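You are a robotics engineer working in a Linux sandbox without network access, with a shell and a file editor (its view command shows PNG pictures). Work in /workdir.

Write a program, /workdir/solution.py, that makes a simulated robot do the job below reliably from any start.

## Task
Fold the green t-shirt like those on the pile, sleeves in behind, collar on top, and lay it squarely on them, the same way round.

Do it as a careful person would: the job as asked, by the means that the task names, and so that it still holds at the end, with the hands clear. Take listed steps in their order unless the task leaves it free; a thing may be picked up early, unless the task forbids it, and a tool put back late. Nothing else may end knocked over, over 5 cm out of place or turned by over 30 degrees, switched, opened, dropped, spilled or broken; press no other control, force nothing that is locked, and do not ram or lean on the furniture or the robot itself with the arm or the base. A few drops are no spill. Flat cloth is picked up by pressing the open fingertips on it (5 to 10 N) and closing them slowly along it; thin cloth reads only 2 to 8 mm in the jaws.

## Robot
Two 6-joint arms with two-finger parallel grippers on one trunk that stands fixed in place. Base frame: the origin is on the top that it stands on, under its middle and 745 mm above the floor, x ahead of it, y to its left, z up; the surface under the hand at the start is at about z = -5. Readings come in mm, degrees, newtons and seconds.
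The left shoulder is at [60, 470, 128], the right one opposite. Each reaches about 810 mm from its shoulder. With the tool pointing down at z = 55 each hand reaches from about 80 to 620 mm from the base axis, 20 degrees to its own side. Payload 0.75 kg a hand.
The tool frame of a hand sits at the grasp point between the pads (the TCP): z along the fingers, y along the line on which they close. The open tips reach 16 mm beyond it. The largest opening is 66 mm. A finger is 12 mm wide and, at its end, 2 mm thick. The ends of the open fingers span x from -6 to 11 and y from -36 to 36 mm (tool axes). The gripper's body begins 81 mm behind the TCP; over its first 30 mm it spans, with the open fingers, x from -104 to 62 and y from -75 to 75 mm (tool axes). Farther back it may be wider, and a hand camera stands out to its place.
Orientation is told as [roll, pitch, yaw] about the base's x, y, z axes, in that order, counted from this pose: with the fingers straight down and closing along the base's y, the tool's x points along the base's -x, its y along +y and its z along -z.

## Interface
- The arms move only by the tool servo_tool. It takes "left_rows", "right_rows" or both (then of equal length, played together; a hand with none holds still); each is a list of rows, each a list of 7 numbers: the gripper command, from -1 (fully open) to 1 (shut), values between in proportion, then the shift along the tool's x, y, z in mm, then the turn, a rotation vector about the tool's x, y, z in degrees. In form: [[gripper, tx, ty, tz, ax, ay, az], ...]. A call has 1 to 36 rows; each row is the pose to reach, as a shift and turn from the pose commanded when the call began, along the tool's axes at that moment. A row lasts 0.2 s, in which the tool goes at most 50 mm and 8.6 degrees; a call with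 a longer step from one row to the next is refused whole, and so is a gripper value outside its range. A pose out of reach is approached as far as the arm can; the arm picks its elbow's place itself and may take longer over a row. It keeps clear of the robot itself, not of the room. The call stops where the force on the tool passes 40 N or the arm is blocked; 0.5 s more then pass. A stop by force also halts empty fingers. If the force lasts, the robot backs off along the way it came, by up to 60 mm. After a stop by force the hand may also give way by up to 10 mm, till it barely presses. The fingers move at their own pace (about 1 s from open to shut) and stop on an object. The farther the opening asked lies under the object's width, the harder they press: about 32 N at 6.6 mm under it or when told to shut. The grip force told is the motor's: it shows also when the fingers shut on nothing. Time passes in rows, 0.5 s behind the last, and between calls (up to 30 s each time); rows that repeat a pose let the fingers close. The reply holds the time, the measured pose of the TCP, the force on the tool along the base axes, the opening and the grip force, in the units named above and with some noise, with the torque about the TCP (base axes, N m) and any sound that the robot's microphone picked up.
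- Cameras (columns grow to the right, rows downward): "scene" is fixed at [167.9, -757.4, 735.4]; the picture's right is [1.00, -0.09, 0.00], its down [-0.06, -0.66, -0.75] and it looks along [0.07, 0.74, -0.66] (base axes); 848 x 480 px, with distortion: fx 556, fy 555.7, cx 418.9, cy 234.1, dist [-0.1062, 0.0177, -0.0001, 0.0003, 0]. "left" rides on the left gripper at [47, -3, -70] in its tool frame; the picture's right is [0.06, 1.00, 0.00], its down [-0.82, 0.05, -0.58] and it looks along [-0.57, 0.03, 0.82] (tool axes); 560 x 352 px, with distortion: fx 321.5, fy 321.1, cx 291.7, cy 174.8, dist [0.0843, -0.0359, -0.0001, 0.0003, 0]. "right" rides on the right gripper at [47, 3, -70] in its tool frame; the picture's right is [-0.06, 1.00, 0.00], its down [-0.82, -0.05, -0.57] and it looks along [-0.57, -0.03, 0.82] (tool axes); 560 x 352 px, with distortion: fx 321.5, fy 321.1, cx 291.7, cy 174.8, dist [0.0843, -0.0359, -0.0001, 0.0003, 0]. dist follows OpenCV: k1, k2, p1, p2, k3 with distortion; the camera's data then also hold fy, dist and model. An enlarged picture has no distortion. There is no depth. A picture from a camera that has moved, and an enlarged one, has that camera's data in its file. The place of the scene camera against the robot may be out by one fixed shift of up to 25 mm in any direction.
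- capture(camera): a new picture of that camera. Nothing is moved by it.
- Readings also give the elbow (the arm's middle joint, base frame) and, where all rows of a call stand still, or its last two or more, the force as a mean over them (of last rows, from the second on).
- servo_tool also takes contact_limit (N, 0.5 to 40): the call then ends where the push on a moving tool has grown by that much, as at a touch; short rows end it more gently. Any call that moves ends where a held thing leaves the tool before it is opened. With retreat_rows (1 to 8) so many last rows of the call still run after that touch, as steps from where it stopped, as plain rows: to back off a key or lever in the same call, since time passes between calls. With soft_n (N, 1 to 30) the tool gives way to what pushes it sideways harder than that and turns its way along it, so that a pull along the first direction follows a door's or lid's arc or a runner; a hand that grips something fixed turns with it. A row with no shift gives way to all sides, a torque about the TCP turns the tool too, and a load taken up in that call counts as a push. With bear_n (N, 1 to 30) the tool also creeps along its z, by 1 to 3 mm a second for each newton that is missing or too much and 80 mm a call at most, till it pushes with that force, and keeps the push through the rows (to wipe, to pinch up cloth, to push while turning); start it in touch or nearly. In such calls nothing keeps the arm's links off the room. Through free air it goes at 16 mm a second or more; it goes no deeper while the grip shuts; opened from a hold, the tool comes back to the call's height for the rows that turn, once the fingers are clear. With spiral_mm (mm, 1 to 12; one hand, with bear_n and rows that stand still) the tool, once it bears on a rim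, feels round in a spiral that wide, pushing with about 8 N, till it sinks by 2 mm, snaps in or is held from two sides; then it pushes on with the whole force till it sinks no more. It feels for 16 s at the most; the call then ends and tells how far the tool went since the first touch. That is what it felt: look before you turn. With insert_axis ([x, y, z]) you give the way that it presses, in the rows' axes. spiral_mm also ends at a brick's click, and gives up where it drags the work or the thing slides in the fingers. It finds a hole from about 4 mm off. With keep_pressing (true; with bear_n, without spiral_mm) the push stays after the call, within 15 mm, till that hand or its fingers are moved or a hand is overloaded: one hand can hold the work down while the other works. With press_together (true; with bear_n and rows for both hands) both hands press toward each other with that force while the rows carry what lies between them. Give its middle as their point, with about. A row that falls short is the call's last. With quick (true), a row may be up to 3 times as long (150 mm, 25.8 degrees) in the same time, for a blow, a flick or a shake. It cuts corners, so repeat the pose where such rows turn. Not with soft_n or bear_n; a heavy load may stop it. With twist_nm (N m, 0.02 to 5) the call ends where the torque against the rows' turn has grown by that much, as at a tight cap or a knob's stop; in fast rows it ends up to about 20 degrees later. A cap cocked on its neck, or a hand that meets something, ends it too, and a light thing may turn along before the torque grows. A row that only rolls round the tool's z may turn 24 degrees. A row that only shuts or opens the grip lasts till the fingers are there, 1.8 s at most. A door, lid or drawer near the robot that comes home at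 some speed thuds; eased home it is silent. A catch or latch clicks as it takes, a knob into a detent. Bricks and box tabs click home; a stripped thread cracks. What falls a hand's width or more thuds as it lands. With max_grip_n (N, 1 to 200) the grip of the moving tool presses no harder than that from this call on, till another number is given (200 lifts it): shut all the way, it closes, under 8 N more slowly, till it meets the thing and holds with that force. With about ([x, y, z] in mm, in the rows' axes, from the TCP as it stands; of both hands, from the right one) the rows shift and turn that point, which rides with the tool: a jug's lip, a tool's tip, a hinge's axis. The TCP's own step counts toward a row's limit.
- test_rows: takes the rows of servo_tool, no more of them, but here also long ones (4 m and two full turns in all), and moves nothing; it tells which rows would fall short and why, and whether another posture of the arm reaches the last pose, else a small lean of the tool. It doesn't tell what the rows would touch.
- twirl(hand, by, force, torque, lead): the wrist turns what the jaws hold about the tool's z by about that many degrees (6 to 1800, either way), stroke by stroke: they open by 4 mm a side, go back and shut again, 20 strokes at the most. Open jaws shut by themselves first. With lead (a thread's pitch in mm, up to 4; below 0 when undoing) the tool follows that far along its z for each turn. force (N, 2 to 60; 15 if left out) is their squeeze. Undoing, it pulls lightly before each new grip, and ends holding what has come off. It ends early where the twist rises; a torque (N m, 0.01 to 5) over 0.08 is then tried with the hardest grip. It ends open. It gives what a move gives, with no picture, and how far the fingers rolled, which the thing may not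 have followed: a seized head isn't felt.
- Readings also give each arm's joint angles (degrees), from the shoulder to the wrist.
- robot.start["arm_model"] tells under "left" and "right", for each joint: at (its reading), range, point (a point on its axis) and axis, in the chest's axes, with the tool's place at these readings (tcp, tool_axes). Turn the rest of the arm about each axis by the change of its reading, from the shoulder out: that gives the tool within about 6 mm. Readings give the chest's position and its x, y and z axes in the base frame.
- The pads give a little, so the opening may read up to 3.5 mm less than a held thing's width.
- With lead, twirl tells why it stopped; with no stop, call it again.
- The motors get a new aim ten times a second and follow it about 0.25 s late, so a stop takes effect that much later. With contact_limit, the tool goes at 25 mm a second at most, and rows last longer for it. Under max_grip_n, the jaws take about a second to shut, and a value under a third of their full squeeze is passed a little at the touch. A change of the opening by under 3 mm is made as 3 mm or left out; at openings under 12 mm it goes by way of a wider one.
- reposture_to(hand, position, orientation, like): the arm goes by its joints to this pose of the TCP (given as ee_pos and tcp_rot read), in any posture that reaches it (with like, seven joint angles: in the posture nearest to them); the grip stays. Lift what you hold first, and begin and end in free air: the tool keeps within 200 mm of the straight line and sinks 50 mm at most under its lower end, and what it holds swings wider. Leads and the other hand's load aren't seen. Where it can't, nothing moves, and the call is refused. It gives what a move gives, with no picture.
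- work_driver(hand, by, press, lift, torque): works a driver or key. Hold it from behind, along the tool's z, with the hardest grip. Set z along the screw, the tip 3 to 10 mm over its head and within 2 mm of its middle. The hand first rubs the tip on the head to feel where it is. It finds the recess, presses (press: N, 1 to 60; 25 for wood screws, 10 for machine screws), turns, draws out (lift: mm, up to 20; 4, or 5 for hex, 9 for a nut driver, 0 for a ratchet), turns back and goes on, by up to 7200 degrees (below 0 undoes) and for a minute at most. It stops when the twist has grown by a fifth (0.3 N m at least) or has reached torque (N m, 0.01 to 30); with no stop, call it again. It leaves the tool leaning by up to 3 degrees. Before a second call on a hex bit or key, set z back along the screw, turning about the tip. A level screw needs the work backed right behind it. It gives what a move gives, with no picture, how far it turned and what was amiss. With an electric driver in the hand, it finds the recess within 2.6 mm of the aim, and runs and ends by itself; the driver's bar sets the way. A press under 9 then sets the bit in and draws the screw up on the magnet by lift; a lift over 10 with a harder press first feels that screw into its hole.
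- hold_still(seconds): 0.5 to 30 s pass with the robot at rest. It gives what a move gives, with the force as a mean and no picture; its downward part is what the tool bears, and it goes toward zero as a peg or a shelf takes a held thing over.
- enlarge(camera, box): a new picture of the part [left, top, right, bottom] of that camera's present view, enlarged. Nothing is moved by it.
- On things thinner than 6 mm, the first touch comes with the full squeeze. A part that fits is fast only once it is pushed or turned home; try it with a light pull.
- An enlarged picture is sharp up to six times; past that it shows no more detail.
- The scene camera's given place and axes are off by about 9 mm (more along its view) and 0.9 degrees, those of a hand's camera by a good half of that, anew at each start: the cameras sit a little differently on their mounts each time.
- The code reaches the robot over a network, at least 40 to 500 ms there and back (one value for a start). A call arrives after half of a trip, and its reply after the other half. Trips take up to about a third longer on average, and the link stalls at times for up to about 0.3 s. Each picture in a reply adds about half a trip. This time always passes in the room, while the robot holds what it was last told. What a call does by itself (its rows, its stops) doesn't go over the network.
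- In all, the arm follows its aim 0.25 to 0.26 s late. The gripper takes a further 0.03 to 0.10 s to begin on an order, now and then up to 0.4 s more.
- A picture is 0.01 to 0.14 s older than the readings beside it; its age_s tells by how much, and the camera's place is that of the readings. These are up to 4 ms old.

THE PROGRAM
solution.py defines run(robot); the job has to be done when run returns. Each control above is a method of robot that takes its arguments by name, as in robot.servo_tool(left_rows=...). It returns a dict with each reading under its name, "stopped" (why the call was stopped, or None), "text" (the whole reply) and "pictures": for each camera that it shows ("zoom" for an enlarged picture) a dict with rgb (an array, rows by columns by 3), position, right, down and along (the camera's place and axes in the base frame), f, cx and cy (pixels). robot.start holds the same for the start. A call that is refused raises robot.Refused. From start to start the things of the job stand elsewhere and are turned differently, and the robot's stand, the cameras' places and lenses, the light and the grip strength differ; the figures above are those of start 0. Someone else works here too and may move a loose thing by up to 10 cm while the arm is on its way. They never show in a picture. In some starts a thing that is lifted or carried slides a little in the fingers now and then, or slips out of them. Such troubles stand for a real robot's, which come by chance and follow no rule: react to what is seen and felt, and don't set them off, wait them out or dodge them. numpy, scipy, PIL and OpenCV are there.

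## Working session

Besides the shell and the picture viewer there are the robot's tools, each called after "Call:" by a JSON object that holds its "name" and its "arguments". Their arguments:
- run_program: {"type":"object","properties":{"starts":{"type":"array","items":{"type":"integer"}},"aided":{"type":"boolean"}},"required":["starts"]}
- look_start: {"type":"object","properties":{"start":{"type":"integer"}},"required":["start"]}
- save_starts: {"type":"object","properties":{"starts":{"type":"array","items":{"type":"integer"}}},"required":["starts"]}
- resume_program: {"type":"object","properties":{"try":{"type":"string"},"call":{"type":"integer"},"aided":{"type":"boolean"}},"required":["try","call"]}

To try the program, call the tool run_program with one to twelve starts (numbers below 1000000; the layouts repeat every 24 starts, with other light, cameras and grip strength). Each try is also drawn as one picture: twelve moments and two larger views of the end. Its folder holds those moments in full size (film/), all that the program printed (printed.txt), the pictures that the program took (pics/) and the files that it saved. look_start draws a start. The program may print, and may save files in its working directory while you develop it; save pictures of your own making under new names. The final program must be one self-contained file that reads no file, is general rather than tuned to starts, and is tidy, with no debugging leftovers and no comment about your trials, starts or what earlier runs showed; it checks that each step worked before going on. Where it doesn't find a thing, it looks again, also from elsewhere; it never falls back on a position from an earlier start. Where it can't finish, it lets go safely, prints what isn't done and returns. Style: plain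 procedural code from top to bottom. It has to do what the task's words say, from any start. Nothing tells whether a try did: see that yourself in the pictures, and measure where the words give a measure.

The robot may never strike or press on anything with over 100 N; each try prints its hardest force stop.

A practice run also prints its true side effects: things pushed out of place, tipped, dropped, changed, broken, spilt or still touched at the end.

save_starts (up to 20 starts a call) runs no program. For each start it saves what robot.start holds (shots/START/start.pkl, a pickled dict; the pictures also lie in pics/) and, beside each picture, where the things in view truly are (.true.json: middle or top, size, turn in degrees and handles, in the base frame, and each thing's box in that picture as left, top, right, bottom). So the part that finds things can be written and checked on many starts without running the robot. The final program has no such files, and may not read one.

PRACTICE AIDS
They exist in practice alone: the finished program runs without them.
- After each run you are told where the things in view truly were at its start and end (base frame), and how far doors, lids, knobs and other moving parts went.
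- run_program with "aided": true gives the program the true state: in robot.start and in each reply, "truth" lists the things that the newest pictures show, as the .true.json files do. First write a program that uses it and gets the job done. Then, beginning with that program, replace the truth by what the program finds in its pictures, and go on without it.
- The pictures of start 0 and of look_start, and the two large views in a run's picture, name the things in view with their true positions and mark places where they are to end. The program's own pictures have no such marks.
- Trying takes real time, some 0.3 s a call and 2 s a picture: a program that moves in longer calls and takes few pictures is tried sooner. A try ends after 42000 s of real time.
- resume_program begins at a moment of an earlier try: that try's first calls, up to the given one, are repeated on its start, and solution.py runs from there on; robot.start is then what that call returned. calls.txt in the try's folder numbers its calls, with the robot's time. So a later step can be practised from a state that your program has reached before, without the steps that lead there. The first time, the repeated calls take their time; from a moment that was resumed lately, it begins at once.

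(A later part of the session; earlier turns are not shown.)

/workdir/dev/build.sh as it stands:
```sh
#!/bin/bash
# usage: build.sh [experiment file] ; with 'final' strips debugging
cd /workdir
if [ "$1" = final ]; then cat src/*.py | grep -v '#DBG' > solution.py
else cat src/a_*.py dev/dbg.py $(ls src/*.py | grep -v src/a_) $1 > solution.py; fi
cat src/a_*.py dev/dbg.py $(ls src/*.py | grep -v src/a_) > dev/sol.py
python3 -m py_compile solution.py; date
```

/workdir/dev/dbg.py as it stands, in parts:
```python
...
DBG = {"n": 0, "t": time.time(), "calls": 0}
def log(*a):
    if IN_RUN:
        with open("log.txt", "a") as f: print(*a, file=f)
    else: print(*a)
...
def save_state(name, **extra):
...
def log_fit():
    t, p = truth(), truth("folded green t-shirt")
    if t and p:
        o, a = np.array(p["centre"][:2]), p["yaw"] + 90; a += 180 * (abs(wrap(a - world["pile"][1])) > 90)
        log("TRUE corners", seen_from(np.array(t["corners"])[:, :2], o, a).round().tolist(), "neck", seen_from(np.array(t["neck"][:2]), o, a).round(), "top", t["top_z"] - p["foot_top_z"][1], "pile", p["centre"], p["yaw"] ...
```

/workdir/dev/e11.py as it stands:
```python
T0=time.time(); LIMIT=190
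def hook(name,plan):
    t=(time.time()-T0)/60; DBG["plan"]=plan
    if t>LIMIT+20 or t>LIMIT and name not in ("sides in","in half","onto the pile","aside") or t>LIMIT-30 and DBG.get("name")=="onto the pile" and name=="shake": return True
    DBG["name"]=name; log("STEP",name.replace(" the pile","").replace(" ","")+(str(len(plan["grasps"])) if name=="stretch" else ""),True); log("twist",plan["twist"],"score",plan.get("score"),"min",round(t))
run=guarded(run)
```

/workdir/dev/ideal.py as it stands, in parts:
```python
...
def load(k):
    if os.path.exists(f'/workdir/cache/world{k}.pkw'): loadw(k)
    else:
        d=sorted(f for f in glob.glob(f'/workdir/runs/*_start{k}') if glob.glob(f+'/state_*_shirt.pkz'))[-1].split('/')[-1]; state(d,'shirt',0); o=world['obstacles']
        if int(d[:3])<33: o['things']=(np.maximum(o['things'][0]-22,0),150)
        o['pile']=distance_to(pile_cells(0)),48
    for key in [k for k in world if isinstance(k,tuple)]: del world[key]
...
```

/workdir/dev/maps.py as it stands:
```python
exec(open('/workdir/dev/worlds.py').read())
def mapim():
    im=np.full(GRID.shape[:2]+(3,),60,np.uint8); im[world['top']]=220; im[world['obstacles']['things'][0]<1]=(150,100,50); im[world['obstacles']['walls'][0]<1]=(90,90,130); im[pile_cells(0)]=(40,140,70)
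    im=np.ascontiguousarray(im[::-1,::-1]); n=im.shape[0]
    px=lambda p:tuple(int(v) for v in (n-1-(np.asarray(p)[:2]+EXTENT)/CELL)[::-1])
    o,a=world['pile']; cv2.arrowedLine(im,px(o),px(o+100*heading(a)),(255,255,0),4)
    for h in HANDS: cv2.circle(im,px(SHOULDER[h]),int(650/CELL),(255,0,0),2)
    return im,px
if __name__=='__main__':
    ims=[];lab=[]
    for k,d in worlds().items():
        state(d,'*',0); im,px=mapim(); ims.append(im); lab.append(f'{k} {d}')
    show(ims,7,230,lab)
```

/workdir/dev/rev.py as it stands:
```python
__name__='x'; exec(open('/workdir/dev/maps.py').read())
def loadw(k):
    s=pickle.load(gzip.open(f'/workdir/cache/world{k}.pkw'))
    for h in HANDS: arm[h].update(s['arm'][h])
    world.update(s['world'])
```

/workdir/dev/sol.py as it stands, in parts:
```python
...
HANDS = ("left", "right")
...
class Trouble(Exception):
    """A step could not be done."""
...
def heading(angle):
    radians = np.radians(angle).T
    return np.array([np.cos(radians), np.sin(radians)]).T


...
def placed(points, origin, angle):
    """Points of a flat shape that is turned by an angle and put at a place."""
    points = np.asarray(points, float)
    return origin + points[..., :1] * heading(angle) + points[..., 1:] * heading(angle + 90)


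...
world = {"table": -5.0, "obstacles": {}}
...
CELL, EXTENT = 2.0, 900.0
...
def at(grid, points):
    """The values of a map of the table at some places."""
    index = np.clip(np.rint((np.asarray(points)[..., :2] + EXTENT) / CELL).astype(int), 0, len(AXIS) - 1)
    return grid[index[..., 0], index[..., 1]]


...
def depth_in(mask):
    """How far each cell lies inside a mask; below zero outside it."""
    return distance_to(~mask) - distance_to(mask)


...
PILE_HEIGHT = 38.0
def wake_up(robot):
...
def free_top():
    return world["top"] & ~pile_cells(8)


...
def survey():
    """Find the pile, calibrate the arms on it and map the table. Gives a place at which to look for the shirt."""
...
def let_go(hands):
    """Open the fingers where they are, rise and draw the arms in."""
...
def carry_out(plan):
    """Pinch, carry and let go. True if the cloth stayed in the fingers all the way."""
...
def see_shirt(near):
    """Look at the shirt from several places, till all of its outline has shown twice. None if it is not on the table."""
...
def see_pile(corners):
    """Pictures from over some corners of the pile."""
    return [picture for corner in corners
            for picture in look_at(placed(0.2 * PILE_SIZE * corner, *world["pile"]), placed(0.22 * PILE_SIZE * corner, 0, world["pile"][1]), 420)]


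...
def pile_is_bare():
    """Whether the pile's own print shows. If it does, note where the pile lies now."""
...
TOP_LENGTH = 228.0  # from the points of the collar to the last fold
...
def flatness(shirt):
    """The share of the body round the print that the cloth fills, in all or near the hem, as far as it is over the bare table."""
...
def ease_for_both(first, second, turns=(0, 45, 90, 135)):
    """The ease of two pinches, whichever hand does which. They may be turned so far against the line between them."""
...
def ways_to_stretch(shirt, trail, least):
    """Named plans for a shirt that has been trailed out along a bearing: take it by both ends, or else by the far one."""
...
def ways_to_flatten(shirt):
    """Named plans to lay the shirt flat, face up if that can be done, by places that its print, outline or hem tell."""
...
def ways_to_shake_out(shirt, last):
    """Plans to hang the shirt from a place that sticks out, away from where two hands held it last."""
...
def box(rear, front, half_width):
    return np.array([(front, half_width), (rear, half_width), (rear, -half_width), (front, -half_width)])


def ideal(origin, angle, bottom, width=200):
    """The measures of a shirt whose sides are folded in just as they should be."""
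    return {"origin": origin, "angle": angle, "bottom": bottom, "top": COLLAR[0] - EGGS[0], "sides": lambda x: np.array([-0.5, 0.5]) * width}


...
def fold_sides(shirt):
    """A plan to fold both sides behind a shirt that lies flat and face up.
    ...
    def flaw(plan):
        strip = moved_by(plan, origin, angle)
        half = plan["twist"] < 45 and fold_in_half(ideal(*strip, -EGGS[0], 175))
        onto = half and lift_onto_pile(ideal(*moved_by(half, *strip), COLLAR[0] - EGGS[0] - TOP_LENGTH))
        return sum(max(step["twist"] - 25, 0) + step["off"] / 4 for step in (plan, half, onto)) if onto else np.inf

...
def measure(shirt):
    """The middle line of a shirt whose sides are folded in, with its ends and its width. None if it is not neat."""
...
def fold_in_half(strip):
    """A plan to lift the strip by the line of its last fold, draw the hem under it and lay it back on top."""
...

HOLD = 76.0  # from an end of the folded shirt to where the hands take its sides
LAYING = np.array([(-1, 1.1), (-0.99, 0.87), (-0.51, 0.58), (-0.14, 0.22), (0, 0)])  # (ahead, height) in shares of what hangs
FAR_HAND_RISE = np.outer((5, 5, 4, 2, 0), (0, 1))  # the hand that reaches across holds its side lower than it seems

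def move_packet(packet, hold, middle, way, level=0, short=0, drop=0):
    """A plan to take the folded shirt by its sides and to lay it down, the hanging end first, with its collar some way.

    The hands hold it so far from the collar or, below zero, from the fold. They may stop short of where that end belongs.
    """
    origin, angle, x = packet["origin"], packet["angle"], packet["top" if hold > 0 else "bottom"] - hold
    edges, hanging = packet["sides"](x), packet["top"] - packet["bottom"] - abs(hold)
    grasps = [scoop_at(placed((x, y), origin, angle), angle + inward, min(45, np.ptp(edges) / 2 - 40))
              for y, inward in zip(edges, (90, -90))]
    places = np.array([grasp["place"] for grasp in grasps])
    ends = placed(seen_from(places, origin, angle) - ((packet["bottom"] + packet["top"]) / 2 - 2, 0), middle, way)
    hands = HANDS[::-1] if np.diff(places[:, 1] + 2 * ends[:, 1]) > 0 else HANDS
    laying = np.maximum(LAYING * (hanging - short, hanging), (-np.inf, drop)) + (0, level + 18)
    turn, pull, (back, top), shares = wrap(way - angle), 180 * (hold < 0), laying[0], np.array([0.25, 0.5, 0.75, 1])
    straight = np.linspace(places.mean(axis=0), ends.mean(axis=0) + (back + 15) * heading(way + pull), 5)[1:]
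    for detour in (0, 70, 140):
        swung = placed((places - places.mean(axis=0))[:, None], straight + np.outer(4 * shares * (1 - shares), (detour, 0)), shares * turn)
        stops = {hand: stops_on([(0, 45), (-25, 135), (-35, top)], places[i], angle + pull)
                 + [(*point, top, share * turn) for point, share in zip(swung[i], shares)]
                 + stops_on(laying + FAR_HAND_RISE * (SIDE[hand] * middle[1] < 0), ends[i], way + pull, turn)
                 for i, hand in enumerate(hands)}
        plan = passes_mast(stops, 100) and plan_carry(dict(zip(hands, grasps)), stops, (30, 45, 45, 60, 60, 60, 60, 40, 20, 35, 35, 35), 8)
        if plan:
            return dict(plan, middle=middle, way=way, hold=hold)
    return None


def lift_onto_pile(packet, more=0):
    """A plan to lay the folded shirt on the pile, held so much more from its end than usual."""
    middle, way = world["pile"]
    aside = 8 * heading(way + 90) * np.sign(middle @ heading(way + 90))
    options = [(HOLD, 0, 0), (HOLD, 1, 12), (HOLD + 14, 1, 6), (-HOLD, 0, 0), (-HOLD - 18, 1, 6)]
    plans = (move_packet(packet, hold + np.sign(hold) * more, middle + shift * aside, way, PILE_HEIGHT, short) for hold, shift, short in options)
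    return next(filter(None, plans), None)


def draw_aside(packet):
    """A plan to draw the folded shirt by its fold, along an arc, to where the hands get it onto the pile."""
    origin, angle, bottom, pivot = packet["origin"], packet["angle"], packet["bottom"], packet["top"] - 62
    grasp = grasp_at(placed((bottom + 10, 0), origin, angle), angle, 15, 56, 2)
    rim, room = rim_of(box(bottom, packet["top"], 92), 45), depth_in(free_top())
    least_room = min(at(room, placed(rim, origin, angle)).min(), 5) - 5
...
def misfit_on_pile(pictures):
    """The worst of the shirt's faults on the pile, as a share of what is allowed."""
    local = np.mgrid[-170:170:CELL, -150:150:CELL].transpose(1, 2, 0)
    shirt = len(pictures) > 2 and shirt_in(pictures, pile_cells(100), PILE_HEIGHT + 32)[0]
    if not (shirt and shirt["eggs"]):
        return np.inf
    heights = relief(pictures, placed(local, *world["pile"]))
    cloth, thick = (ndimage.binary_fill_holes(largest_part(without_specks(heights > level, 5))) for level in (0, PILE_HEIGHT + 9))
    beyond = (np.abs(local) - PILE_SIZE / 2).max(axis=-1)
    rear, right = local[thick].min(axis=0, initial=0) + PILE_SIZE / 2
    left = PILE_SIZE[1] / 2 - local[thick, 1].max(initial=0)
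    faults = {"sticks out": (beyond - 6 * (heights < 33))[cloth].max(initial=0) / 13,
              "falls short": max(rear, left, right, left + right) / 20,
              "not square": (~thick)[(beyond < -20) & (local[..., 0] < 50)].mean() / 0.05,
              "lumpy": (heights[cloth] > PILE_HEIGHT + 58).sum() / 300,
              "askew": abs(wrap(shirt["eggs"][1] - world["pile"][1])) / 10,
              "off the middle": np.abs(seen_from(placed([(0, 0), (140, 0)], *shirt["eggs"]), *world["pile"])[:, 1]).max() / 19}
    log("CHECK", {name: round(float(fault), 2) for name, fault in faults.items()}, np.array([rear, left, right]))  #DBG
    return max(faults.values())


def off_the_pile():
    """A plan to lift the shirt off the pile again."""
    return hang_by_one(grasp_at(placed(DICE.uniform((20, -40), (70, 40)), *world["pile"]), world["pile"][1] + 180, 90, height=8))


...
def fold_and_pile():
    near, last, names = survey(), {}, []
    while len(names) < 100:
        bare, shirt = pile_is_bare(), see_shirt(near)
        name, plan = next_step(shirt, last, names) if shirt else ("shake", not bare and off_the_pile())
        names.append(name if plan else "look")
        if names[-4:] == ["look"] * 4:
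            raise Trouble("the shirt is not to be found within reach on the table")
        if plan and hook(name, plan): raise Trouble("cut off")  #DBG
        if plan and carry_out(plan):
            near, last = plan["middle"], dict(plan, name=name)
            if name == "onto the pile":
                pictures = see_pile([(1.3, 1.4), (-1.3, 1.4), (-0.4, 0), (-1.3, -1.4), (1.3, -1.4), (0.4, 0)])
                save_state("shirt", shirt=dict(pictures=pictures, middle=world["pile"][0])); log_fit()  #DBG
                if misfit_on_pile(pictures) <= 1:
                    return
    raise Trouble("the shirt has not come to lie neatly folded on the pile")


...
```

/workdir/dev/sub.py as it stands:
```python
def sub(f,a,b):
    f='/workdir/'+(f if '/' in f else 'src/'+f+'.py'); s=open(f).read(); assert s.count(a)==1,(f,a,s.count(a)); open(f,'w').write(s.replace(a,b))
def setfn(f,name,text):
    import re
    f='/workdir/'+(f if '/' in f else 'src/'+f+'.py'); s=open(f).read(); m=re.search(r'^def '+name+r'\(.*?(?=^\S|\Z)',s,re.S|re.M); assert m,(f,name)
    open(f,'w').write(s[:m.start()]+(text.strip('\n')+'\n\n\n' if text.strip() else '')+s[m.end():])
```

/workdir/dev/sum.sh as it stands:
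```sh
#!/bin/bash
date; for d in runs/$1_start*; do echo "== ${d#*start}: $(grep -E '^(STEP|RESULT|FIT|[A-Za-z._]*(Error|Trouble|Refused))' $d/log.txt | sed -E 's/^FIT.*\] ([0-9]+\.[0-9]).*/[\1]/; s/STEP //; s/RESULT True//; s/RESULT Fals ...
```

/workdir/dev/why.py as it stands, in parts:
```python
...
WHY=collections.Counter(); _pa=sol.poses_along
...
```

```bash
cd /workdir && dev/sum.sh 044 | cut -c1-600; for s in 98 100 99 116; do tail -1 runs/044_start$s/calls.txt | cut -c1-200; done
```

```text
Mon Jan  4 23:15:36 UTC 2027
== 100: shake FAIL shake stretch2 edge sidesin inhalf onto shake trail stretch2 shake stretch2 edge shoulders hem sidesin shake trail stretch2 [3.9] again [7.1] shoulders hem sidesin inhalf shake trail stretch2 edge sidesin shake trail stretch2 [5.1] again [6.3] shoulders hem sidesin inhalf onto Trouble cut off 
== 101: shake trail trail trail stretch2 edge shoulders sidesin inhalf onto 
== 103: shake stretch2 [5.0] hem [4.7] shoulders [14.2] hem sidesin inhalf shoulders [11.1] hem sidesin inhalf shoulders [10.9] hem sidesin inhalf collar FAIL shoulders sidesin inhalf onto 
== 105: shake trail stretch2 [6.7] shoulders hem sidesin collar [8.9] hem shoulders sidesin inhalf onto 
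== 108: shake trail stretch2 [4.3] shoulders [11.5] shake stretch2 [5.2] shoulders [9.8] shake stretch2 [6.8] shoulders sidesin inhalf shake trail stretch2 [12.5] shake stretch2 [7.5] shoulders sidesin shake trail stretch2 shake stretch2 [5.3] leftside Trouble cut off 
== 109: shake trail trail stretch2 shake trail stretch2 edge [13.5] rightside [16.0] shake stretch2 [7.3] shoulders hem sidesin shake stretch2 shake trail stretch2 shake stretch2 [5.6] again [7.0] shoulders hem sidesin inhalf onto shake trail stretch2 [11.7] shake stretch2 shake stretch2 [7.5] again [5.8] shoulders hem sidesin inhalf Trouble cut off 
== 111: shake FAIL shake FAIL shake trail stretch2 [7.7] shoulders sidesin inhalf shoulders [11.0] edge sidesin inhalf onto 
== 114: shake trail trail stretch2 [4.3] again [5.7] shoulders [9.5] collar shake stretch2 [6.9] shoulders [13.2] rightside [6.0] shake trail stretch2 [6.2] shoulders [10.6] rightside [12.0] collar [9.1] shake stretch2 [5.4] shoulders [11.6] collar [7.8] again [8.3] leftside [15.0] Trouble cut off 
== 116: shake trail stretch2 [8.0] shoulders rightside sidesin inhalf shoulders [8.4] rightside sidesin shake stretch2 [4.5] rightside [17.1] [9.6] shoulders [14.5] hem sidesin inhalf collar shake stretch2 [7.7] shoulders sidesin inhalf onto shake trail stretch2 edge leftside hem sidesin shake trail stretch2 [7.3] again [6.4] leftside rightside sidesin shake trail Trouble cut off 
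== 119: shake trail stretch2 [5.4] shoulders sidesin inhalf shoulders rightside sidesin shake stretch2 shake stretch2 [6.1] hem leftside rightside sidesin FAIL sidesin shake trail trail stretch2 [10.3] leftside rightside shoulders collar [11.8] shake trail stretch2 edge shoulders sidesin inhalf Trouble cut off 
== 98: shake trail stretch2 shake stretch2 [8.0] leftside [14.1] edge [12.7] hem [11.4] rightside [15.5] shake stretch2 [7.1] hem [5.9] shoulders [13.0] hem sidesin inhalf onto FAIL onto shake trail stretch2 edge shoulders hem sidesin inhalf shoulders [10.0] leftside sidesin inhalf onto 
== 99: shake stretch2 shake stretch2 [5.7] shake stretch2 [7.0] rightside shake stretch2 [5.8] shoulders [9.4] leftside shake trail stretch2 shake stretch2 [4.0] rightside [13.1] shake stretch2 [5.3] again [3.9] shoulders [12.6] shake stretch2 shake Trouble cut off 
803 1881.2 s capture
1033 2574.9 s servo_tool
672 1650.5 s servo_tool
1039 2295.0 s servo_tool
```

```bash
cd /workdir && cat dev/ideal.py; ls cache | grep -v start | head -40
```

```text
# ideal.py worlds(3,12,..|all) reps [v] : plans the whole job on idealised cloth; draws the last chain of each world if v
__name__='x'; exec(open('/workdir/dev/rev.py').read())
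import collections, multiprocessing as mp
def load(k):
    if os.path.exists(f'/workdir/cache/world{k}.pkw'): loadw(k)
    else:
        d=sorted(f for f in glob.glob(f'/workdir/runs/*_start{k}') if glob.glob(f+'/state_*_shirt.pkz'))[-1].split('/')[-1]; state(d,'shirt',0); o=world['obstacles']
        if int(d[:3])<33: o['things']=(np.maximum(o['things'][0]-22,0),150)
        o['pile']=distance_to(pile_cells(0)),48
    for key in [k for k in world if isinstance(k,tuple)]: del world[key]
def mk(polys,eggs=None):
    m=np.zeros(GRID.shape[:2],np.uint8)
    for p in polys: cv2.fillPoly(m,[((np.array(p)[:,::-1]+EXTENT)/CELL).astype(np.int32)],1)
    m=largest_part((m>0)&SEEN())
    return dict(mask=m,outline=outline_of(m),middle=GRID[m].mean(0),outside=distance_to(m),room=distance_to(~SEEN()),area=m.sum()*4,eggs=eggs,print=np.tile(eggs[0],(99,1)) if eggs else np.zeros((0,2)))
SEEN=getattr(sol,'in_sight',free_top)
_lf=sol.lay_flat
def lf(grasps,pair,side,spare):
    p=_lf(grasps,pair,side,spare); return p and dict(p,pair=pair,side=side)
sol.lay_flat=lf; S={}; sol.lies_face_up=lambda s,l:S['up']
def rec(sh):
    if S.get('lie') is None or sh['area']>113000 and sh['eggs']: return None
    lie,miss=refined(sh,S['lie'],1 if len(S['lie'])>3 else .1); return lie if miss<6 else None
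sol.recognise=rec; sol.find_hem=lambda sh:None
def from_lie(): l=S['lie']; return mk(layers_of(l),(on_table(EGGS,l),l[2]) if S['up'] and len(l)==3 else None)
def fit2(a,b): t=bearing(b[0]-b[1])-bearing(a[0]-a[1]); return placed(-a.mean(0),b.mean(0),t),t
def chain_(k,seed,ims=None):
    R=np.random.default_rng(seed); S.clear(); pl=world['pile']; c=np.array([100,-190*np.sign(pl[0][1])])
    sh=mk([c+90*heading(np.arange(0,360,30)+seed)]); last={}; names=[]; out=[]
    while len(names)<9:
        t=time.time(); L=[]; sol.log=lambda *a:L.append(' '.join(map(str,a))); WHY.clear()
        try: name,p=sol.next_step(sh,last,names)
        except Trouble: name,p='NONE',None
        out.append(f"{name.split()[0]}{len(p['grasps']) if name=='stretch' else ''}({round(p['twist']) if p else ''},{round(p.get('score',0)) if p else ''},{time.time()-t:.0f}s)")
        if ims is not None:
            im,px=mapim(); cv2.polylines(im,[np.array([px(q) for q in sh['outline']])],True,(0,90,0),3)
            for h,w in p['poses'].items() if p else (): col=(255,0,255) if h=='left' else (255,128,0); cv2.polylines(im,[np.array([px(q) for q in w])],False,col,3); cv2.circle(im,px(w[0]),7,col,-1)
            ims.append((im[140:640,200:700],f'{k} {name}'))
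        if not p or names and (name=='shake' or len(p['grasps'])==1 and name!='aside'): return out+['FAILED',str(dict(WHY.most_common(9))).replace("'","")]+[l for l in L if l[:4] in('OPTI','CHOR')]
        names.append(name); last=dict(p,name=name); a,b=(np.array([w[i][:2] for w in p['poses'].values()]) for i in (0,-1)); b=b+R.normal(0,5,b.shape)
        if name=='shake': sh=mk([placed([(10,20),(-380,90),(-480,0),(-380,-90),(10,-20)],b[0],p['trail'])]); continue
        if name=='onto the pile': return out
        if name in('stretch','again'):
            if name=='stretch': S.update(up=R.random()<.5); first=R.integers(2)
            else: m0=np.sign(S['lie'][3]); first=int(norm(a-on_table(HEM*[1,-m0],S['lie'])).argmin())
            for m in (1,-1):
                ch=np.array([HEM,SLEEVE_TIP*MIRROR])*[1,m]; o,t=fit2(ch,b[[first,1-first]]); n=wrap(bearing(ch[1]-ch[0])-90*m)
                if (placed(EGGS,o,t)-b.mean(0))@(p['middle']-b.mean(0))>0: break
            if name=='again' and np.sign(n)!=m0: S['up']=not S['up']
            S['lie']=np.r_[o,t,n,ch[0]@heading(n)]; sh=from_lie()
        elif 'pair' in p:
            t=bearing(b[0]-b[1])-90; t+=180*(heading(t)@(b.mean(0)-p['middle'])<0); t-=bearing(p['pair'][0]-p['pair'][1])-90
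            S.update(lie=np.r_[placed(-p['pair'].mean(0),b.mean(0),t),t],up=S['up']==(p['side']>0)); sh=from_lie()
        else:
            o,t=fit2(a,b) if len(a)>1 else sol.moved_by(p,np.zeros(2),0); e=placed(sh['eggs'][0],o,t),sh['eggs'][1]+t; S['lie']=None
            sh=mk([placed(box(-263 if name=='sides in' else -66,160,88 if name=='sides in' else 95),*e)],e)
    return out+['LONG']
exec(open('/workdir/dev/why.py').read())
def job(k):
    load(k); ims=[] if len(sys.argv)>3 else None; r=[chain_(k,s,ims) for s in eval(sys.argv[2])]
    for o in r: print(k,*o,flush=True)
    return ims
if len(sys.argv)>2:
    K=[3,12,15,18,25,30,32,34,35,38,40,41,44,46,47,0,1,2,4,5,6,7,9,13,19,21] if sys.argv[1]=='all' else eval(sys.argv[1]+',')
    if len(sys.argv)>3: I=sum(map(job,K),[]); show([i[0] for i in I],7,250,[i[1] for i in I])
    else:
        for i in (0,1):
            if os.fork()==0: list(map(job,K[i::2])); os._exit(0)
        os.wait(); os.wait()
world12.pkw
world15.pkw
world18.pkw
world3.pkw
```

```bash
cd /workdir && export OMP_NUM_THREADS=1 && cat > /tmp/e1.py <<'E'
exec(open('/workdir/dev/sub.py').read())
setfn('i_fold','lift_onto_pile','''
def lift_onto_pile(packet, more=0):
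    """The best plan to lay the folded shirt on the pile, held so much more from its end than usual."""
    middle, way = world["pile"]
    aside = 8 * heading(way + 90) * np.sign(middle @ heading(way + 90))
    more += 0.7 * (packet["top"] - packet["bottom"] - TOP_LENGTH)
    best, bar = None, np.inf
    for cost, hold, shift, short in WAYS_ONTO_PILE:
        plan = cost + 20 < bar and move_packet(packet, hold + np.sign(hold) * more, middle + shift * aside, short)
        cost += plan["twist"] + plan["off"] / 3 if plan else np.inf
        if cost < bar:
            best, bar = plan, cost
    return best
''')
sub('i_fold','''HOLD = 76.0  # from an end of the folded shirt to where the hands take its sides
''','''# Each way has a cost, how far from the collar or (below zero) from the fold the hands take the shirt's sides, whether
# they lay it a little away from the robot, and how far short of its place they let the hanging end down.
WAYS_ONTO_PILE = [(0, 82, 0, 0), (10, 82, 1, 12), (15, 94, 1, 6), (25, -76, 0, 0), (35, -94, 1, 6)]
''')
sub('i_fold','''def move_packet(packet, hold, middle, way, level=0, short=0, drop=0):
    """A plan to take the folded shirt by its sides and to lay it down, the hanging end first, with its collar some way.

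    The hands hold it so far from the collar or, below zero, from the fold. They may stop short of where that end belongs.
    """
    origin, angle, x = packet["origin"], packet["angle"], packet["top" if hold > 0 else "bottom"] - hold
''','''def move_packet(packet, hold, middle, short, drop=0):
    """A plan to take the folded shirt by its sides and to lay it on the pile, the hanging end first."""
    origin, angle, way = packet["origin"], packet["angle"], world["pile"][1]
    x = packet["top" if hold > 0 else "bottom"] - hold
''')
sub('i_fold','(0, level + 18)','(0, PILE_HEIGHT + 18)')
sub('i_fold','return dict(plan, middle=middle, way=way, hold=hold)','return dict(plan, middle=middle, hold=hold)')
E
python3 /tmp/e1.py && dev/build.sh dev/e11.py && cat > dev/t_18.py <<'E'
import sys; A=sys.argv[1:]; sys.argv=sys.argv[:1]
exec(open('/workdir/dev/ideal.py').read())
k=int(A[0]); load(k); R=np.random.default_rng(0); room=depth_in(free_top()); middle,way=world['pile']; print(np.round(middle),way)
aside=heading(way+90)*np.sign(middle@heading(way+90))
OPT=eval(A[2]); n=0; cnt=np.zeros(len(OPT),int); W=[collections.Counter() for o in OPT]; TW=[[] for o in OPT]
while n<int(A[1]):
    c=R.uniform((-600,-500),(600,500)); a=R.uniform(-180,180)
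    if at(room,placed(box(-115,115,95),c,a)).min()<10: continue
    if ease_for_both(*(placed([(40,y)],c,a) for y in (-60,60)),[0])[0]<-20: continue
    n+=1; pk=sol.ideal(c-47*heading(a),a,-66)
    for i,(hold,sh,back,short,drop) in enumerate(OPT):
        WHY.clear(); p=sol.move_packet(pk,hold,middle+sh*aside-back*heading(way),short,drop); cnt[i]+=bool(p); W[i].update(WHY)
        if p: TW[i].append(round(p['twist']))
for o,c,w,t in zip(OPT,cnt,W,TW): print(o,c,t,dict(w.most_common(6)))
E
(timeout 500 python3 -u dev/t_18.py 114 25 "[(82,0,0,0,0),(94,8,0,6,0),(94,10,10,6,0),(94,10,10,6,40),(94,10,10,6,70),(-76,0,0,0,0),(-94,8,0,6,0),(-94,10,-10,6,40),(-94,10,10,6,40)]" & timeout 500 python3 -u dev/t_18.py 99 20 "[(82,0,0,0,0),(82,8,0,12,0),(94,8,0,6,0),(-76,0,0,0,0),(-94,8,0,6,0)]" > /tmp/o2; wait; cat /tmp/o2) 2>&1 | cut -c1-330
```

```text
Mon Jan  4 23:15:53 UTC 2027
[-39. 152.] 190.83566204645945
(82, 0, 0, 0, 0) 0 [] {'r': 456, 'all': 65, 'lpinch': 43, 'l': 43, 'mast': 10, 'rpinch': 3}
(94, 8, 0, 6, 0) 0 [] {'r': 438, 'all': 64, 'lpinch': 42, 'l': 40, 'mast': 11, 'rpinch': 3}
(94, 10, 10, 6, 0) 0 [] {'r': 438, 'all': 64, 'lpinch': 42, 'l': 40, 'mast': 11, 'rpinch': 3}
(94, 10, 10, 6, 40) 6 [55, 40, 55, 30, 40, 55] {'r': 177, 'all': 47, 'lpinch': 42, 'l': 19, 'mast': 11, 'rpinch': 3}
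(94, 10, 10, 6, 70) 6 [30, 30, 30, 30, 30, 30] {'r': 175, 'all': 48, 'lpinch': 42, 'l': 16, 'mast': 11, 'rpinch': 3}
(-76, 0, 0, 0, 0) 0 [] {'mast': 75}
(-94, 8, 0, 6, 0) 0 [] {'mast': 72, 'lpinch': 3, 'all': 3}
(-94, 10, -10, 6, 40) 0 [] {'mast': 72, 'lpinch': 3, 'all': 3}
(-94, 10, 10, 6, 40) 0 [] {'mast': 71, 'all': 4, 'lpinch': 3, 'l': 1}
[ 43. 219.] 202.77682254251332
(82, 0, 0, 0, 0) 2 [20, 20] {'all': 49, 'lpinch': 45, 'r': 14, 'l': 9, 'mast': 5, 'rpinch': 3}
(82, 8, 0, 12, 0) 2 [20, 20] {'all': 48, 'lpinch': 44, 'r': 14, 'l': 9, 'mast': 6, 'rpinch': 3}
(94, 8, 0, 6, 0) 2 [20, 20] {'all': 48, 'lpinch': 45, 'r': 11, 'mast': 6, 'l': 4, 'rpinch': 3}
(-76, 0, 0, 0, 0) 2 [40, 40] {'mast': 31, 'all': 25, 'lpinch': 22, 'r': 8, 'l': 4, 'rpinch': 2}
(-94, 8, 0, 6, 0) 2 [30, 30] {'mast': 29, 'all': 27, 'lpinch': 24, 'r': 10, 'l': 5, 'rpinch': 2}
```

```bash
cd /workdir && export OMP_NUM_THREADS=1; (timeout 500 python3 -u dev/t_18.py 114 16 "[(82,0,0,0,40),(82,0,0,0,70),(82,8,0,12,30),(82,8,0,12,50),(82,8,0,12,70)]" & timeout 500 python3 -u dev/t_18.py 114 16 "[(94,8,0,6,20),(94,8,0,6,35),(94,8,0,6,50),(94,8,0,6,70),(110,8,0,0,0),(110,8,0,0,20),(110,8,0,0,40),(105,10,8,0,20)]" > /tmp/o2; wait; cat /tmp/o2) 2>&1 | cut -c1-230; for s in 42 114; do ls -d runs/*_start$s; done; ls -d runs/*_start18 runs/*_start66 runs/*_start90
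```

```text
[-39. 152.] 190.83566204645945
(82, 0, 0, 0, 40) 0 [] {'r': 144, 'all': 42, 'lpinch': 33, 'l': 12, 'mast': 6, 'rpinch': 3}
(82, 0, 0, 0, 70) 0 [] {'r': 144, 'all': 42, 'lpinch': 33, 'l': 12, 'mast': 6, 'rpinch': 3}
(82, 8, 0, 12, 30) 0 [] {'r': 144, 'all': 42, 'lpinch': 33, 'l': 12, 'mast': 6, 'rpinch': 3}
(82, 8, 0, 12, 50) 0 [] {'r': 144, 'all': 42, 'lpinch': 33, 'l': 12, 'mast': 6, 'rpinch': 3}
(82, 8, 0, 12, 70) 0 [] {'r': 144, 'all': 42, 'lpinch': 33, 'l': 12, 'mast': 6, 'rpinch': 3}
[-39. 152.] 190.83566204645945
(94, 8, 0, 6, 20) 0 [] {'r': 144, 'all': 42, 'lpinch': 33, 'l': 12, 'mast': 6, 'rpinch': 3}
(94, 8, 0, 6, 35) 0 [] {'r': 144, 'all': 42, 'lpinch': 33, 'l': 12, 'mast': 6, 'rpinch': 3}
(94, 8, 0, 6, 50) 0 [] {'r': 144, 'all': 42, 'lpinch': 33, 'l': 12, 'mast': 6, 'rpinch': 3}
(94, 8, 0, 6, 70) 0 [] {'r': 144, 'all': 42, 'lpinch': 33, 'l': 12, 'mast': 6, 'rpinch': 3}
(110, 8, 0, 0, 0) 0 [] {'r': 144, 'all': 41, 'lpinch': 30, 'l': 14, 'mast': 7, 'rpinch': 3}
(110, 8, 0, 0, 20) 0 [] {'r': 144, 'all': 41, 'lpinch': 30, 'l': 14, 'mast': 7, 'rpinch': 3}
(110, 8, 0, 0, 40) 0 [] {'r': 144, 'all': 41, 'lpinch': 30, 'l': 14, 'mast': 7, 'rpinch': 3}
(105, 10, 8, 0, 20) 2 [40, 40] {'all': 36, 'lpinch': 33, 'r': 28, 'mast': 6, 'l': 4, 'rpinch': 3}
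runs/037_start42
runs/044_start114
runs/008_start18
runs/009_start18
runs/010_start18ls: cannot access 'runs/*_start66': No such file or directory
ls: cannot access 'runs/*_start90': No such file or directory
```

```bash
cd /workdir && export OMP_NUM_THREADS=1; (timeout 500 python3 -u dev/t_18.py 114 16 "[(82,10,12,12,40),(88,10,12,10,20),(88,10,12,10,40),(90,12,12,8,0),(90,12,12,8,20),(94,12,12,6,0),(94,12,12,6,20)]" & timeout 500 python3 -u dev/t_18.py 42 16 "[(82,0,0,0,0),(94,8,0,6,0),(88,10,12,10,20),(88,10,12,10,40),(90,12,12,8,0),(90,12,12,8,20),(94,12,12,6,0),(94,12,12,6,20)]" > /tmp/o2; wait; cat /tmp/o2) 2>&1 | cut -c1-230; cat dev/seq.py | head -30; cat dev/rev.py | head -40
```

```text
[-39. 152.] 190.83566204645945
(82, 10, 12, 12, 40) 0 [] {'r': 144, 'all': 42, 'lpinch': 33, 'l': 12, 'mast': 6, 'rpinch': 3}
(88, 10, 12, 10, 20) 2 [55, 55] {'r': 46, 'all': 36, 'lpinch': 33, 'mast': 6, 'l': 4, 'rpinch': 3}
(88, 10, 12, 10, 40) 0 [] {'r': 144, 'all': 42, 'lpinch': 33, 'l': 12, 'mast': 6, 'rpinch': 3}
(90, 12, 12, 8, 0) 0 [] {'r': 144, 'all': 42, 'lpinch': 33, 'l': 12, 'mast': 6, 'rpinch': 3}
(90, 12, 12, 8, 20) 2 [55, 55] {'r': 44, 'all': 36, 'lpinch': 33, 'mast': 6, 'l': 4, 'rpinch': 3}
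(94, 12, 12, 6, 0) 2 [55, 55] {'r': 46, 'all': 36, 'lpinch': 33, 'mast': 6, 'l': 4, 'rpinch': 3}
(94, 12, 12, 6, 20) 2 [40, 40] {'r': 39, 'all': 36, 'lpinch': 33, 'mast': 6, 'l': 4, 'rpinch': 3}
[ 206. -171.] 10.957819457363286
(82, 0, 0, 0, 0) 8 [0, 20, 10, 20, 10, 20, 20, 55] {'l': 25, 'rpinch': 23, 'all': 23, 'r': 2, 'mast': 1}
(94, 8, 0, 6, 0) 8 [10, 10, 10, 10, 10, 20, 10, 55] {'arms': 63, 'rpinch': 23, 'all': 23, 'l': 20, 'r': 4, 'mast': 1}
(88, 10, 12, 10, 20) 8 [0, 20, 10, 20, 20, 10, 20, 40] {'rpinch': 23, 'all': 23, 'l': 21, 'r': 4, 'mast': 1}
(88, 10, 12, 10, 40) 8 [0, 10, 10, 20, 20, 0, 10, 40] {'rpinch': 23, 'all': 23, 'l': 21, 'r': 4, 'mast': 1}
(90, 12, 12, 8, 0) 8 [10, 10, 20, 20, 10, 20, 10, 40] {'l': 24, 'rpinch': 23, 'all': 23, 'r': 4, 'mast': 1}
(90, 12, 12, 8, 20) 8 [0, 20, 20, 20, 0, 10, 20, 40] {'rpinch': 23, 'all': 23, 'l': 21, 'r': 3, 'mast': 1}
(94, 12, 12, 6, 0) 8 [10, 20, 10, 20, 10, 20, 20, 40] {'l': 28, 'rpinch': 23, 'all': 23, 'r': 3, 'mast': 1}
(94, 12, 12, 6, 20) 8 [0, 10, 10, 20, 0, 10, 10, 40] {'l': 25, 'rpinch': 23, 'all': 23, 'r': 2, 'mast': 1}
# seq.py RUN s:a-b,... cols w : states with the pinches made on them (arrow = lean), labelled with the step that follows
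exec(open('/workdir/dev/ld.py').read())
import re
ims=[];lab=[]
for n in sys.argv[2].split(','):
    d,r=n.split(':'); r=[int(x) for x in r.split('-')]; B=open(f'runs/{sys.argv[1]}_start{d}/log.txt').read().split('\nSTATE')
    for k in range(r[0],r[-1]+1):
        for c in cached(f'{sys.argv[1]}_start{d}_{k:02d}'):
            im=marks(c)
            for l in re.findall(r'^PLAN.*',B[k+1],re.M):
                for h,v in re.findall(r'([lr]) \[(.*?)\]',l):
                    v=np.array(v.split(),float); cv2.line(im,c['px'](v[:2]-20*heading(v[3])),c['px'](v[:2]+20*heading(v[3])),(255,255,255),2)
            ims.append(im); lab.append(f"{d}:{k} A{c['shirt']['area']//1000} >{' '.join(re.findall(r'^STEP (.+) ',B[k+1],re.M))}")
show(ims,int(sys.argv[3]),int(sys.argv[4]),lab)
__name__='x'; exec(open('/workdir/dev/maps.py').read())
def loadw(k):
    s=pickle.load(gzip.open(f'/workdir/cache/world{k}.pkw'))
    for h in HANDS: arm[h].update(s['arm'][h])
    world.update(s['world'])
```

```bash
cd /workdir && export OMP_NUM_THREADS=1 && cat > /tmp/e1.py <<'E'
exec(open('/workdir/dev/sub.py').read())
setfn('i_fold','lift_onto_pile','''
def lift_onto_pile(packet, more=0):
    """The best plan to lay the folded shirt on the pile, held so much more from its end than usual."""
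    middle, way = world["pile"]
    outward = np.sign([heading(way)[0], middle @ heading(way + 90)])
    more += 0.7 * (packet["top"] - packet["bottom"] - TOP_LENGTH)
    best, bar = None, np.inf
    for cost, hold, shift, short, drop in WAYS_ONTO_PILE:
        plan = cost + 20 < bar and move_packet(packet, hold + np.sign(hold) * more, placed(outward * shift, middle, way), short, drop)
        cost += plan["twist"] + plan["off"] / 3 if plan else np.inf
        if cost < bar:
            best, bar = plan, cost
    return best
''')
sub('i_fold','''# Each way has a cost, how far from the collar or (below zero) from the fold the hands take the shirt's sides, whether
# they lay it a little away from the robot, and how far short of its place they let the hanging end down.
WAYS_ONTO_PILE = [(0, 82, 0, 0), (10, 82, 1, 12), (15, 94, 1, 6), (25, -76, 0, 0), (35, -94, 1, 6)]
''','''# Each way has a cost; how far from the collar or, below zero, from the fold the hands take the shirt's sides; by how much
# they keep away from the mast; how far short of its place they let the hanging end down; and how high they let go.
WAYS_ONTO_PILE = [(0, 82, (0, 0), 0, 0), (10, 82, (0, 8), 12, 0), (15, 94, (0, 8), 6, 0),
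                  (25, -76, (0, 0), 0, 0), (35, -94, (0, 8), 6, 0), (45, 94, (12, 12), 6, 20)]
''')
E
python3 /tmp/e1.py && dev/build.sh dev/e11.py && cat > dev/t_way.py <<'E'
import sys; A=sys.argv[1:]; sys.argv=sys.argv[:1]
exec(open('/workdir/dev/ideal.py').read())
for k in eval(A[0]+','):
    load(k); R=np.random.default_rng(0); room=depth_in(free_top()); n=0; out=[]; t=time.time()
    while n<int(A[1]):
        c=R.uniform((-600,-500),(600,500)); a=R.uniform(-180,180)
        if at(room,placed(box(-115,115,95),c,a)).min()<10: continue
        if ease_for_both(*(placed([(40,y)],c,a) for y in (-60,60)),[0])[0]<-20: continue
        n+=1; p=sol.lift_onto_pile(sol.ideal(c-47*heading(a),a,-66))
        if p: out.append(f"{p['hold']:.0f}/{p['twist']:.0f}/{p['off']:.0f}")
    print(k,np.round(world['pile'][0]),round(world['pile'][1]),*out,f'{time.time()-t:.0f}s')
E
(timeout 500 python3 -u dev/t_way.py 116,119,108,114 14 & timeout 500 python3 -u dev/t_way.py 98,99,100,101,103,105,109,111 10 > /tmp/o2; wait; cat /tmp/o2) 2>&1 | cut -c1-230
```

```text
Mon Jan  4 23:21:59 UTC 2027
116 [ -20. -205.] 15 -77/30/30 -77/40/20 -77/30/20 -77/30/10 83/30/70 -95/30/20 33s
119 [ -51. -231.] 26 -95/30/50 -95/20/90 -95/85/60 -95/30/30 -95/70/30 -95/40/40 35s
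108 [-54. 211.] 220 83/30/40 14s
114 [-39. 152.] 191 95/40/10 13s
98 [  92. -241.] -5 83/20/10 -77/40/70 83/30/50 83/40/60 26s
99 [ 43. 219.] 203 3s
100 [ 200. -206.] 1 83/10/50 83/10/70 83/0/20 83/0/60 83/0/50 83/10/20 11s
101 [ 173. -215.] -8 83/0/50 83/10/60 83/10/20 83/0/20 83/10/50 9s
103 [ 171. -177.] 7 83/20/40 83/30/60 83/20/20 83/10/20 83/10/60 83/0/10 83/20/10 15s
105 [ 167. -207.] 2 83/10/50 83/10/50 83/0/10 83/10/50 83/20/10 -77/10/30 10s
109 [ 124. -260.] -18 83/30/0 -77/30/80 83/30/40 83/30/50 23s
111 [ 106. -213.] 22 83/30/40 -77/20/30 -77/30/70 83/0/30 83/20/30 83/30/50 22s
```

```bash
cd /workdir && export OMP_NUM_THREADS=1 && cat > src/j_main.py <<'E'
# ---------------------------------------------------------------- the job

MOST_STEPS = 120
ALL_ROUND = [(1.3, 1.4), (0, 1.5), (-1.3, 1.4), (-1.6, 0), (-0.4, 0), (-1.3, -1.4), (0, -1.5), (1.3, -1.4), (0.4, 0)]


def ways_on(shirt, last, names):
    """Named plans for the shirt as it lies, those first that bring it farthest. A plan may be missing."""
    folded = measure(shirt)
    if folded and folded["bottom"] < -235:
        yield "in half", fold_in_half(folded)
    elif folded and -100 < folded["bottom"] < -35:
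        yield "onto the pile", lift_onto_pile(folded, 10 * names[-2:].count("onto the pile"))
        yield "aside", draw_aside(folded)
    attainable = np.interp(last.get("score", 0), (-60, 0), (0.83, 0.915))
    flat, wanted = flatness(shirt), attainable if "stretch" in names[-3:] else min(attainable, 0.87)
    log("FLAT", flat, wanted)  #DBG
    if flat > wanted:
        yield "sides in", fold_sides(shirt)
    if "trail" in last:
        yield from ways_to_stretch(shirt, last["trail"], 410 - 40 * names[-2:].count("trail"))
    if not folded:
        yield from ways_to_flatten(shirt)
    if 0.8 < flat <= wanted:
        yield "sides in", fold_sides(shirt)


def next_step(shirt, last, names):
    """The name and plan of the next step. What has just been done, or tried again and again, gives way to something else."""
    stuck = not {"shake", "trail", "sides in"} & set(names[-9:]) and len(names) > 8
    for name, plan in () if stuck else ways_on(shirt, last, names):
        worn_out = name == last.get("name") != "trail" or names[-3:] == [name] * 3
        if plan and not worn_out:
            return name, plan
    return "shake", next(filter(None, ways_to_shake_out(shirt, last)), None)


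def fold_and_pile():
    """Look at the shirt, do the step that suits it and look again, till it lies neatly on the pile."""
    near, last, names = survey(), {}, []
    for step in range(MOST_STEPS):
        bare, shirt = pile_is_bare(), see_shirt(near)
        name, plan = next_step(shirt, last, names) if shirt else ("shake", not bare and off_the_pile())
        names.append(name if plan else "look")
        if names[-4:] == ["look"] * 4:
            raise Trouble("the shirt is not to be found within reach on the table")
        if plan and hook(name, plan): raise Trouble("cut off")  #DBG
        if not (plan and carry_out(plan)):
            continue
        near, last = plan["middle"], dict(plan, name=name)
        if name == "onto the pile":
            misfit = misfit_on_pile(see_pile(ALL_ROUND))
            if misfit <= 0.9 + 0.25 * step / MOST_STEPS:
                return
            if step > MOST_STEPS - 10:
                break
    raise Trouble("the shirt has not come to lie neatly folded on the pile")


def run(robot):
    wake_up(robot)
    try:
        fold_and_pile()
        print("The shirt is folded and lies on the pile.")
    except (Trouble, robot.Refused) as trouble:
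        log("Trouble", trouble)  #DBG
        print(f"Not done: {trouble}.")
    let_go(HANDS)
E
python3 - <<'E'
exec(open('/workdir/dev/sub.py').read())
sub('i_fold','''    local = np.mgrid[-170:170:CELL, -150:150:CELL].transpose(1, 2, 0)
''','''    save_state("shirt", shirt=dict(pictures=pictures, middle=world["pile"][0])); log_fit()  #DBG
    local = np.mgrid[-170:170:CELL, -150:150:CELL].transpose(1, 2, 0)
''')
E
dev/build.sh dev/e11.py; cat dev/dbg.py; python3 dev/seq.py 044 99:0-27 7 260
```

```text
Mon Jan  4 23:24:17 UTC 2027
import os, pickle, time, copy
np.set_printoptions(precision=1, suppress=True, linewidth=200)
IN_RUN = "_start" in os.getcwd() or "/runs/" in os.getcwd()
START = int("".join(itertools.takewhile(str.isdigit, os.getcwd().split("start")[-1]))) if IN_RUN else -1
DBG = {"n": 0, "t": time.time(), "calls": 0}
def log(*a):
    if IN_RUN:
        with open("log.txt", "a") as f: print(*a, file=f)
    else: print(*a)
def truth(name="green t-shirt"):
    ts = [x for x in DBG.get("truth") or [] if x["name"] == name]
    return max(ts, key=lambda x: x["centre"][2]) if ts else None
def log_reply(tag, hands):
    r = link["reply"]; now = time.time()
    import sys
    tag = sys._getframe(2).f_code.co_name
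    extra = [l for l in r["text"].split("\n") if l and not l.startswith(("time_s", "left_", "right_", "chest", "stops so far", "left joints", "right joints"))]
    for h in hands:
        p = tool_pose(h, arm[h]["q"])[0]; m = tool_pose(h, true_joints(h))[0]
        log(f"  #{DBG['calls']} {tag} t={r['time_s']:.1f} {h[0]} {p} err {m-p} F {r[h+'_wrist_force']} w {r[h+'_width']} g {r[h+'_gripper_force']} real {now-DBG['t']:.0f}")
        with open("joints.txt", "a") as f: print(DBG["calls"], tag, h, *np.round(np.r_[arm[h]["q"], true_joints(h)], 2), file=f)
    if extra: log("   >>", extra)
    DBG["t"] = now
def log_picture(p):
    DBG["n"] += 1; p["id"] = DBG["n"]; p["truth"] = DBG.get("truth")
    pickle.dump(p, open(f"p{DBG['n']:03d}.pkl", "wb"))
def save_state(name, **extra):
    if not IN_RUN: return
    def slim(v):
        if isinstance(v, dict): return v["id"] if "rgb" in v and "id" in v else {k: slim(x) for k, x in v.items()}
        if isinstance(v, list): return [slim(x) for x in v]
        return v
    import gzip
    pickle.dump(dict(arm=arm, world=world, calls=DBG["calls"], time=link["reply"]["time_s"], truth=DBG.get("truth"), **slim(extra)), gzip.open(f"state_{DBG['calls']:04d}_{name}.pkz", "wb", 1))
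    log(f"STATE {name} call {DBG['calls']} t={link['reply']['time_s']} pic {DBG['n']} {time.strftime('%H:%M:%S')}", {k: v for k, v in (truth() or {}).items() if k in ("own_corners", "neck", "lies_open", "top_z")})
class Spy:
    def __init__(self, robot): self._r = robot; DBG["truth"] = robot.start.get("truth")
    def __getattr__(self, k):
        v = getattr(self._r, k)
        if k in ("start", "Refused"): return v
        def f(**kw):
            DBG["calls"] += 1
            r = v(**kw)
            if r.get("truth"): DBG["truth"] = r["truth"]
            return r
        return f


def guarded(f):
    def run(robot):
        try: f(Spy(robot))
        except Exception:
            import traceback; log("CRASH", traceback.format_exc())
    return run


def restore(robot, path):
    import gzip
    s = pickle.load(gzip.open(path)); link.update(robot=robot, reply=robot.start); world.update(s["world"]); DBG["calls"] = s["calls"]
    for h in HANDS: arm[h].update(s["arm"][h])
    return s
def log_fit():
    t, p = truth(), truth("folded green t-shirt")
    if t and p:
        o, a = np.array(p["centre"][:2]), p["yaw"] + 90; a += 180 * (abs(wrap(a - world["pile"][1])) > 90)
        log("TRUE corners", seen_from(np.array(t["corners"])[:, :2], o, a).round().tolist(), "neck", seen_from(np.array(t["neck"][:2]), o, a).round(), "top", t["top_z"] - p["foot_top_z"][1], "pile", p["centre"], p["yaw"])
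```

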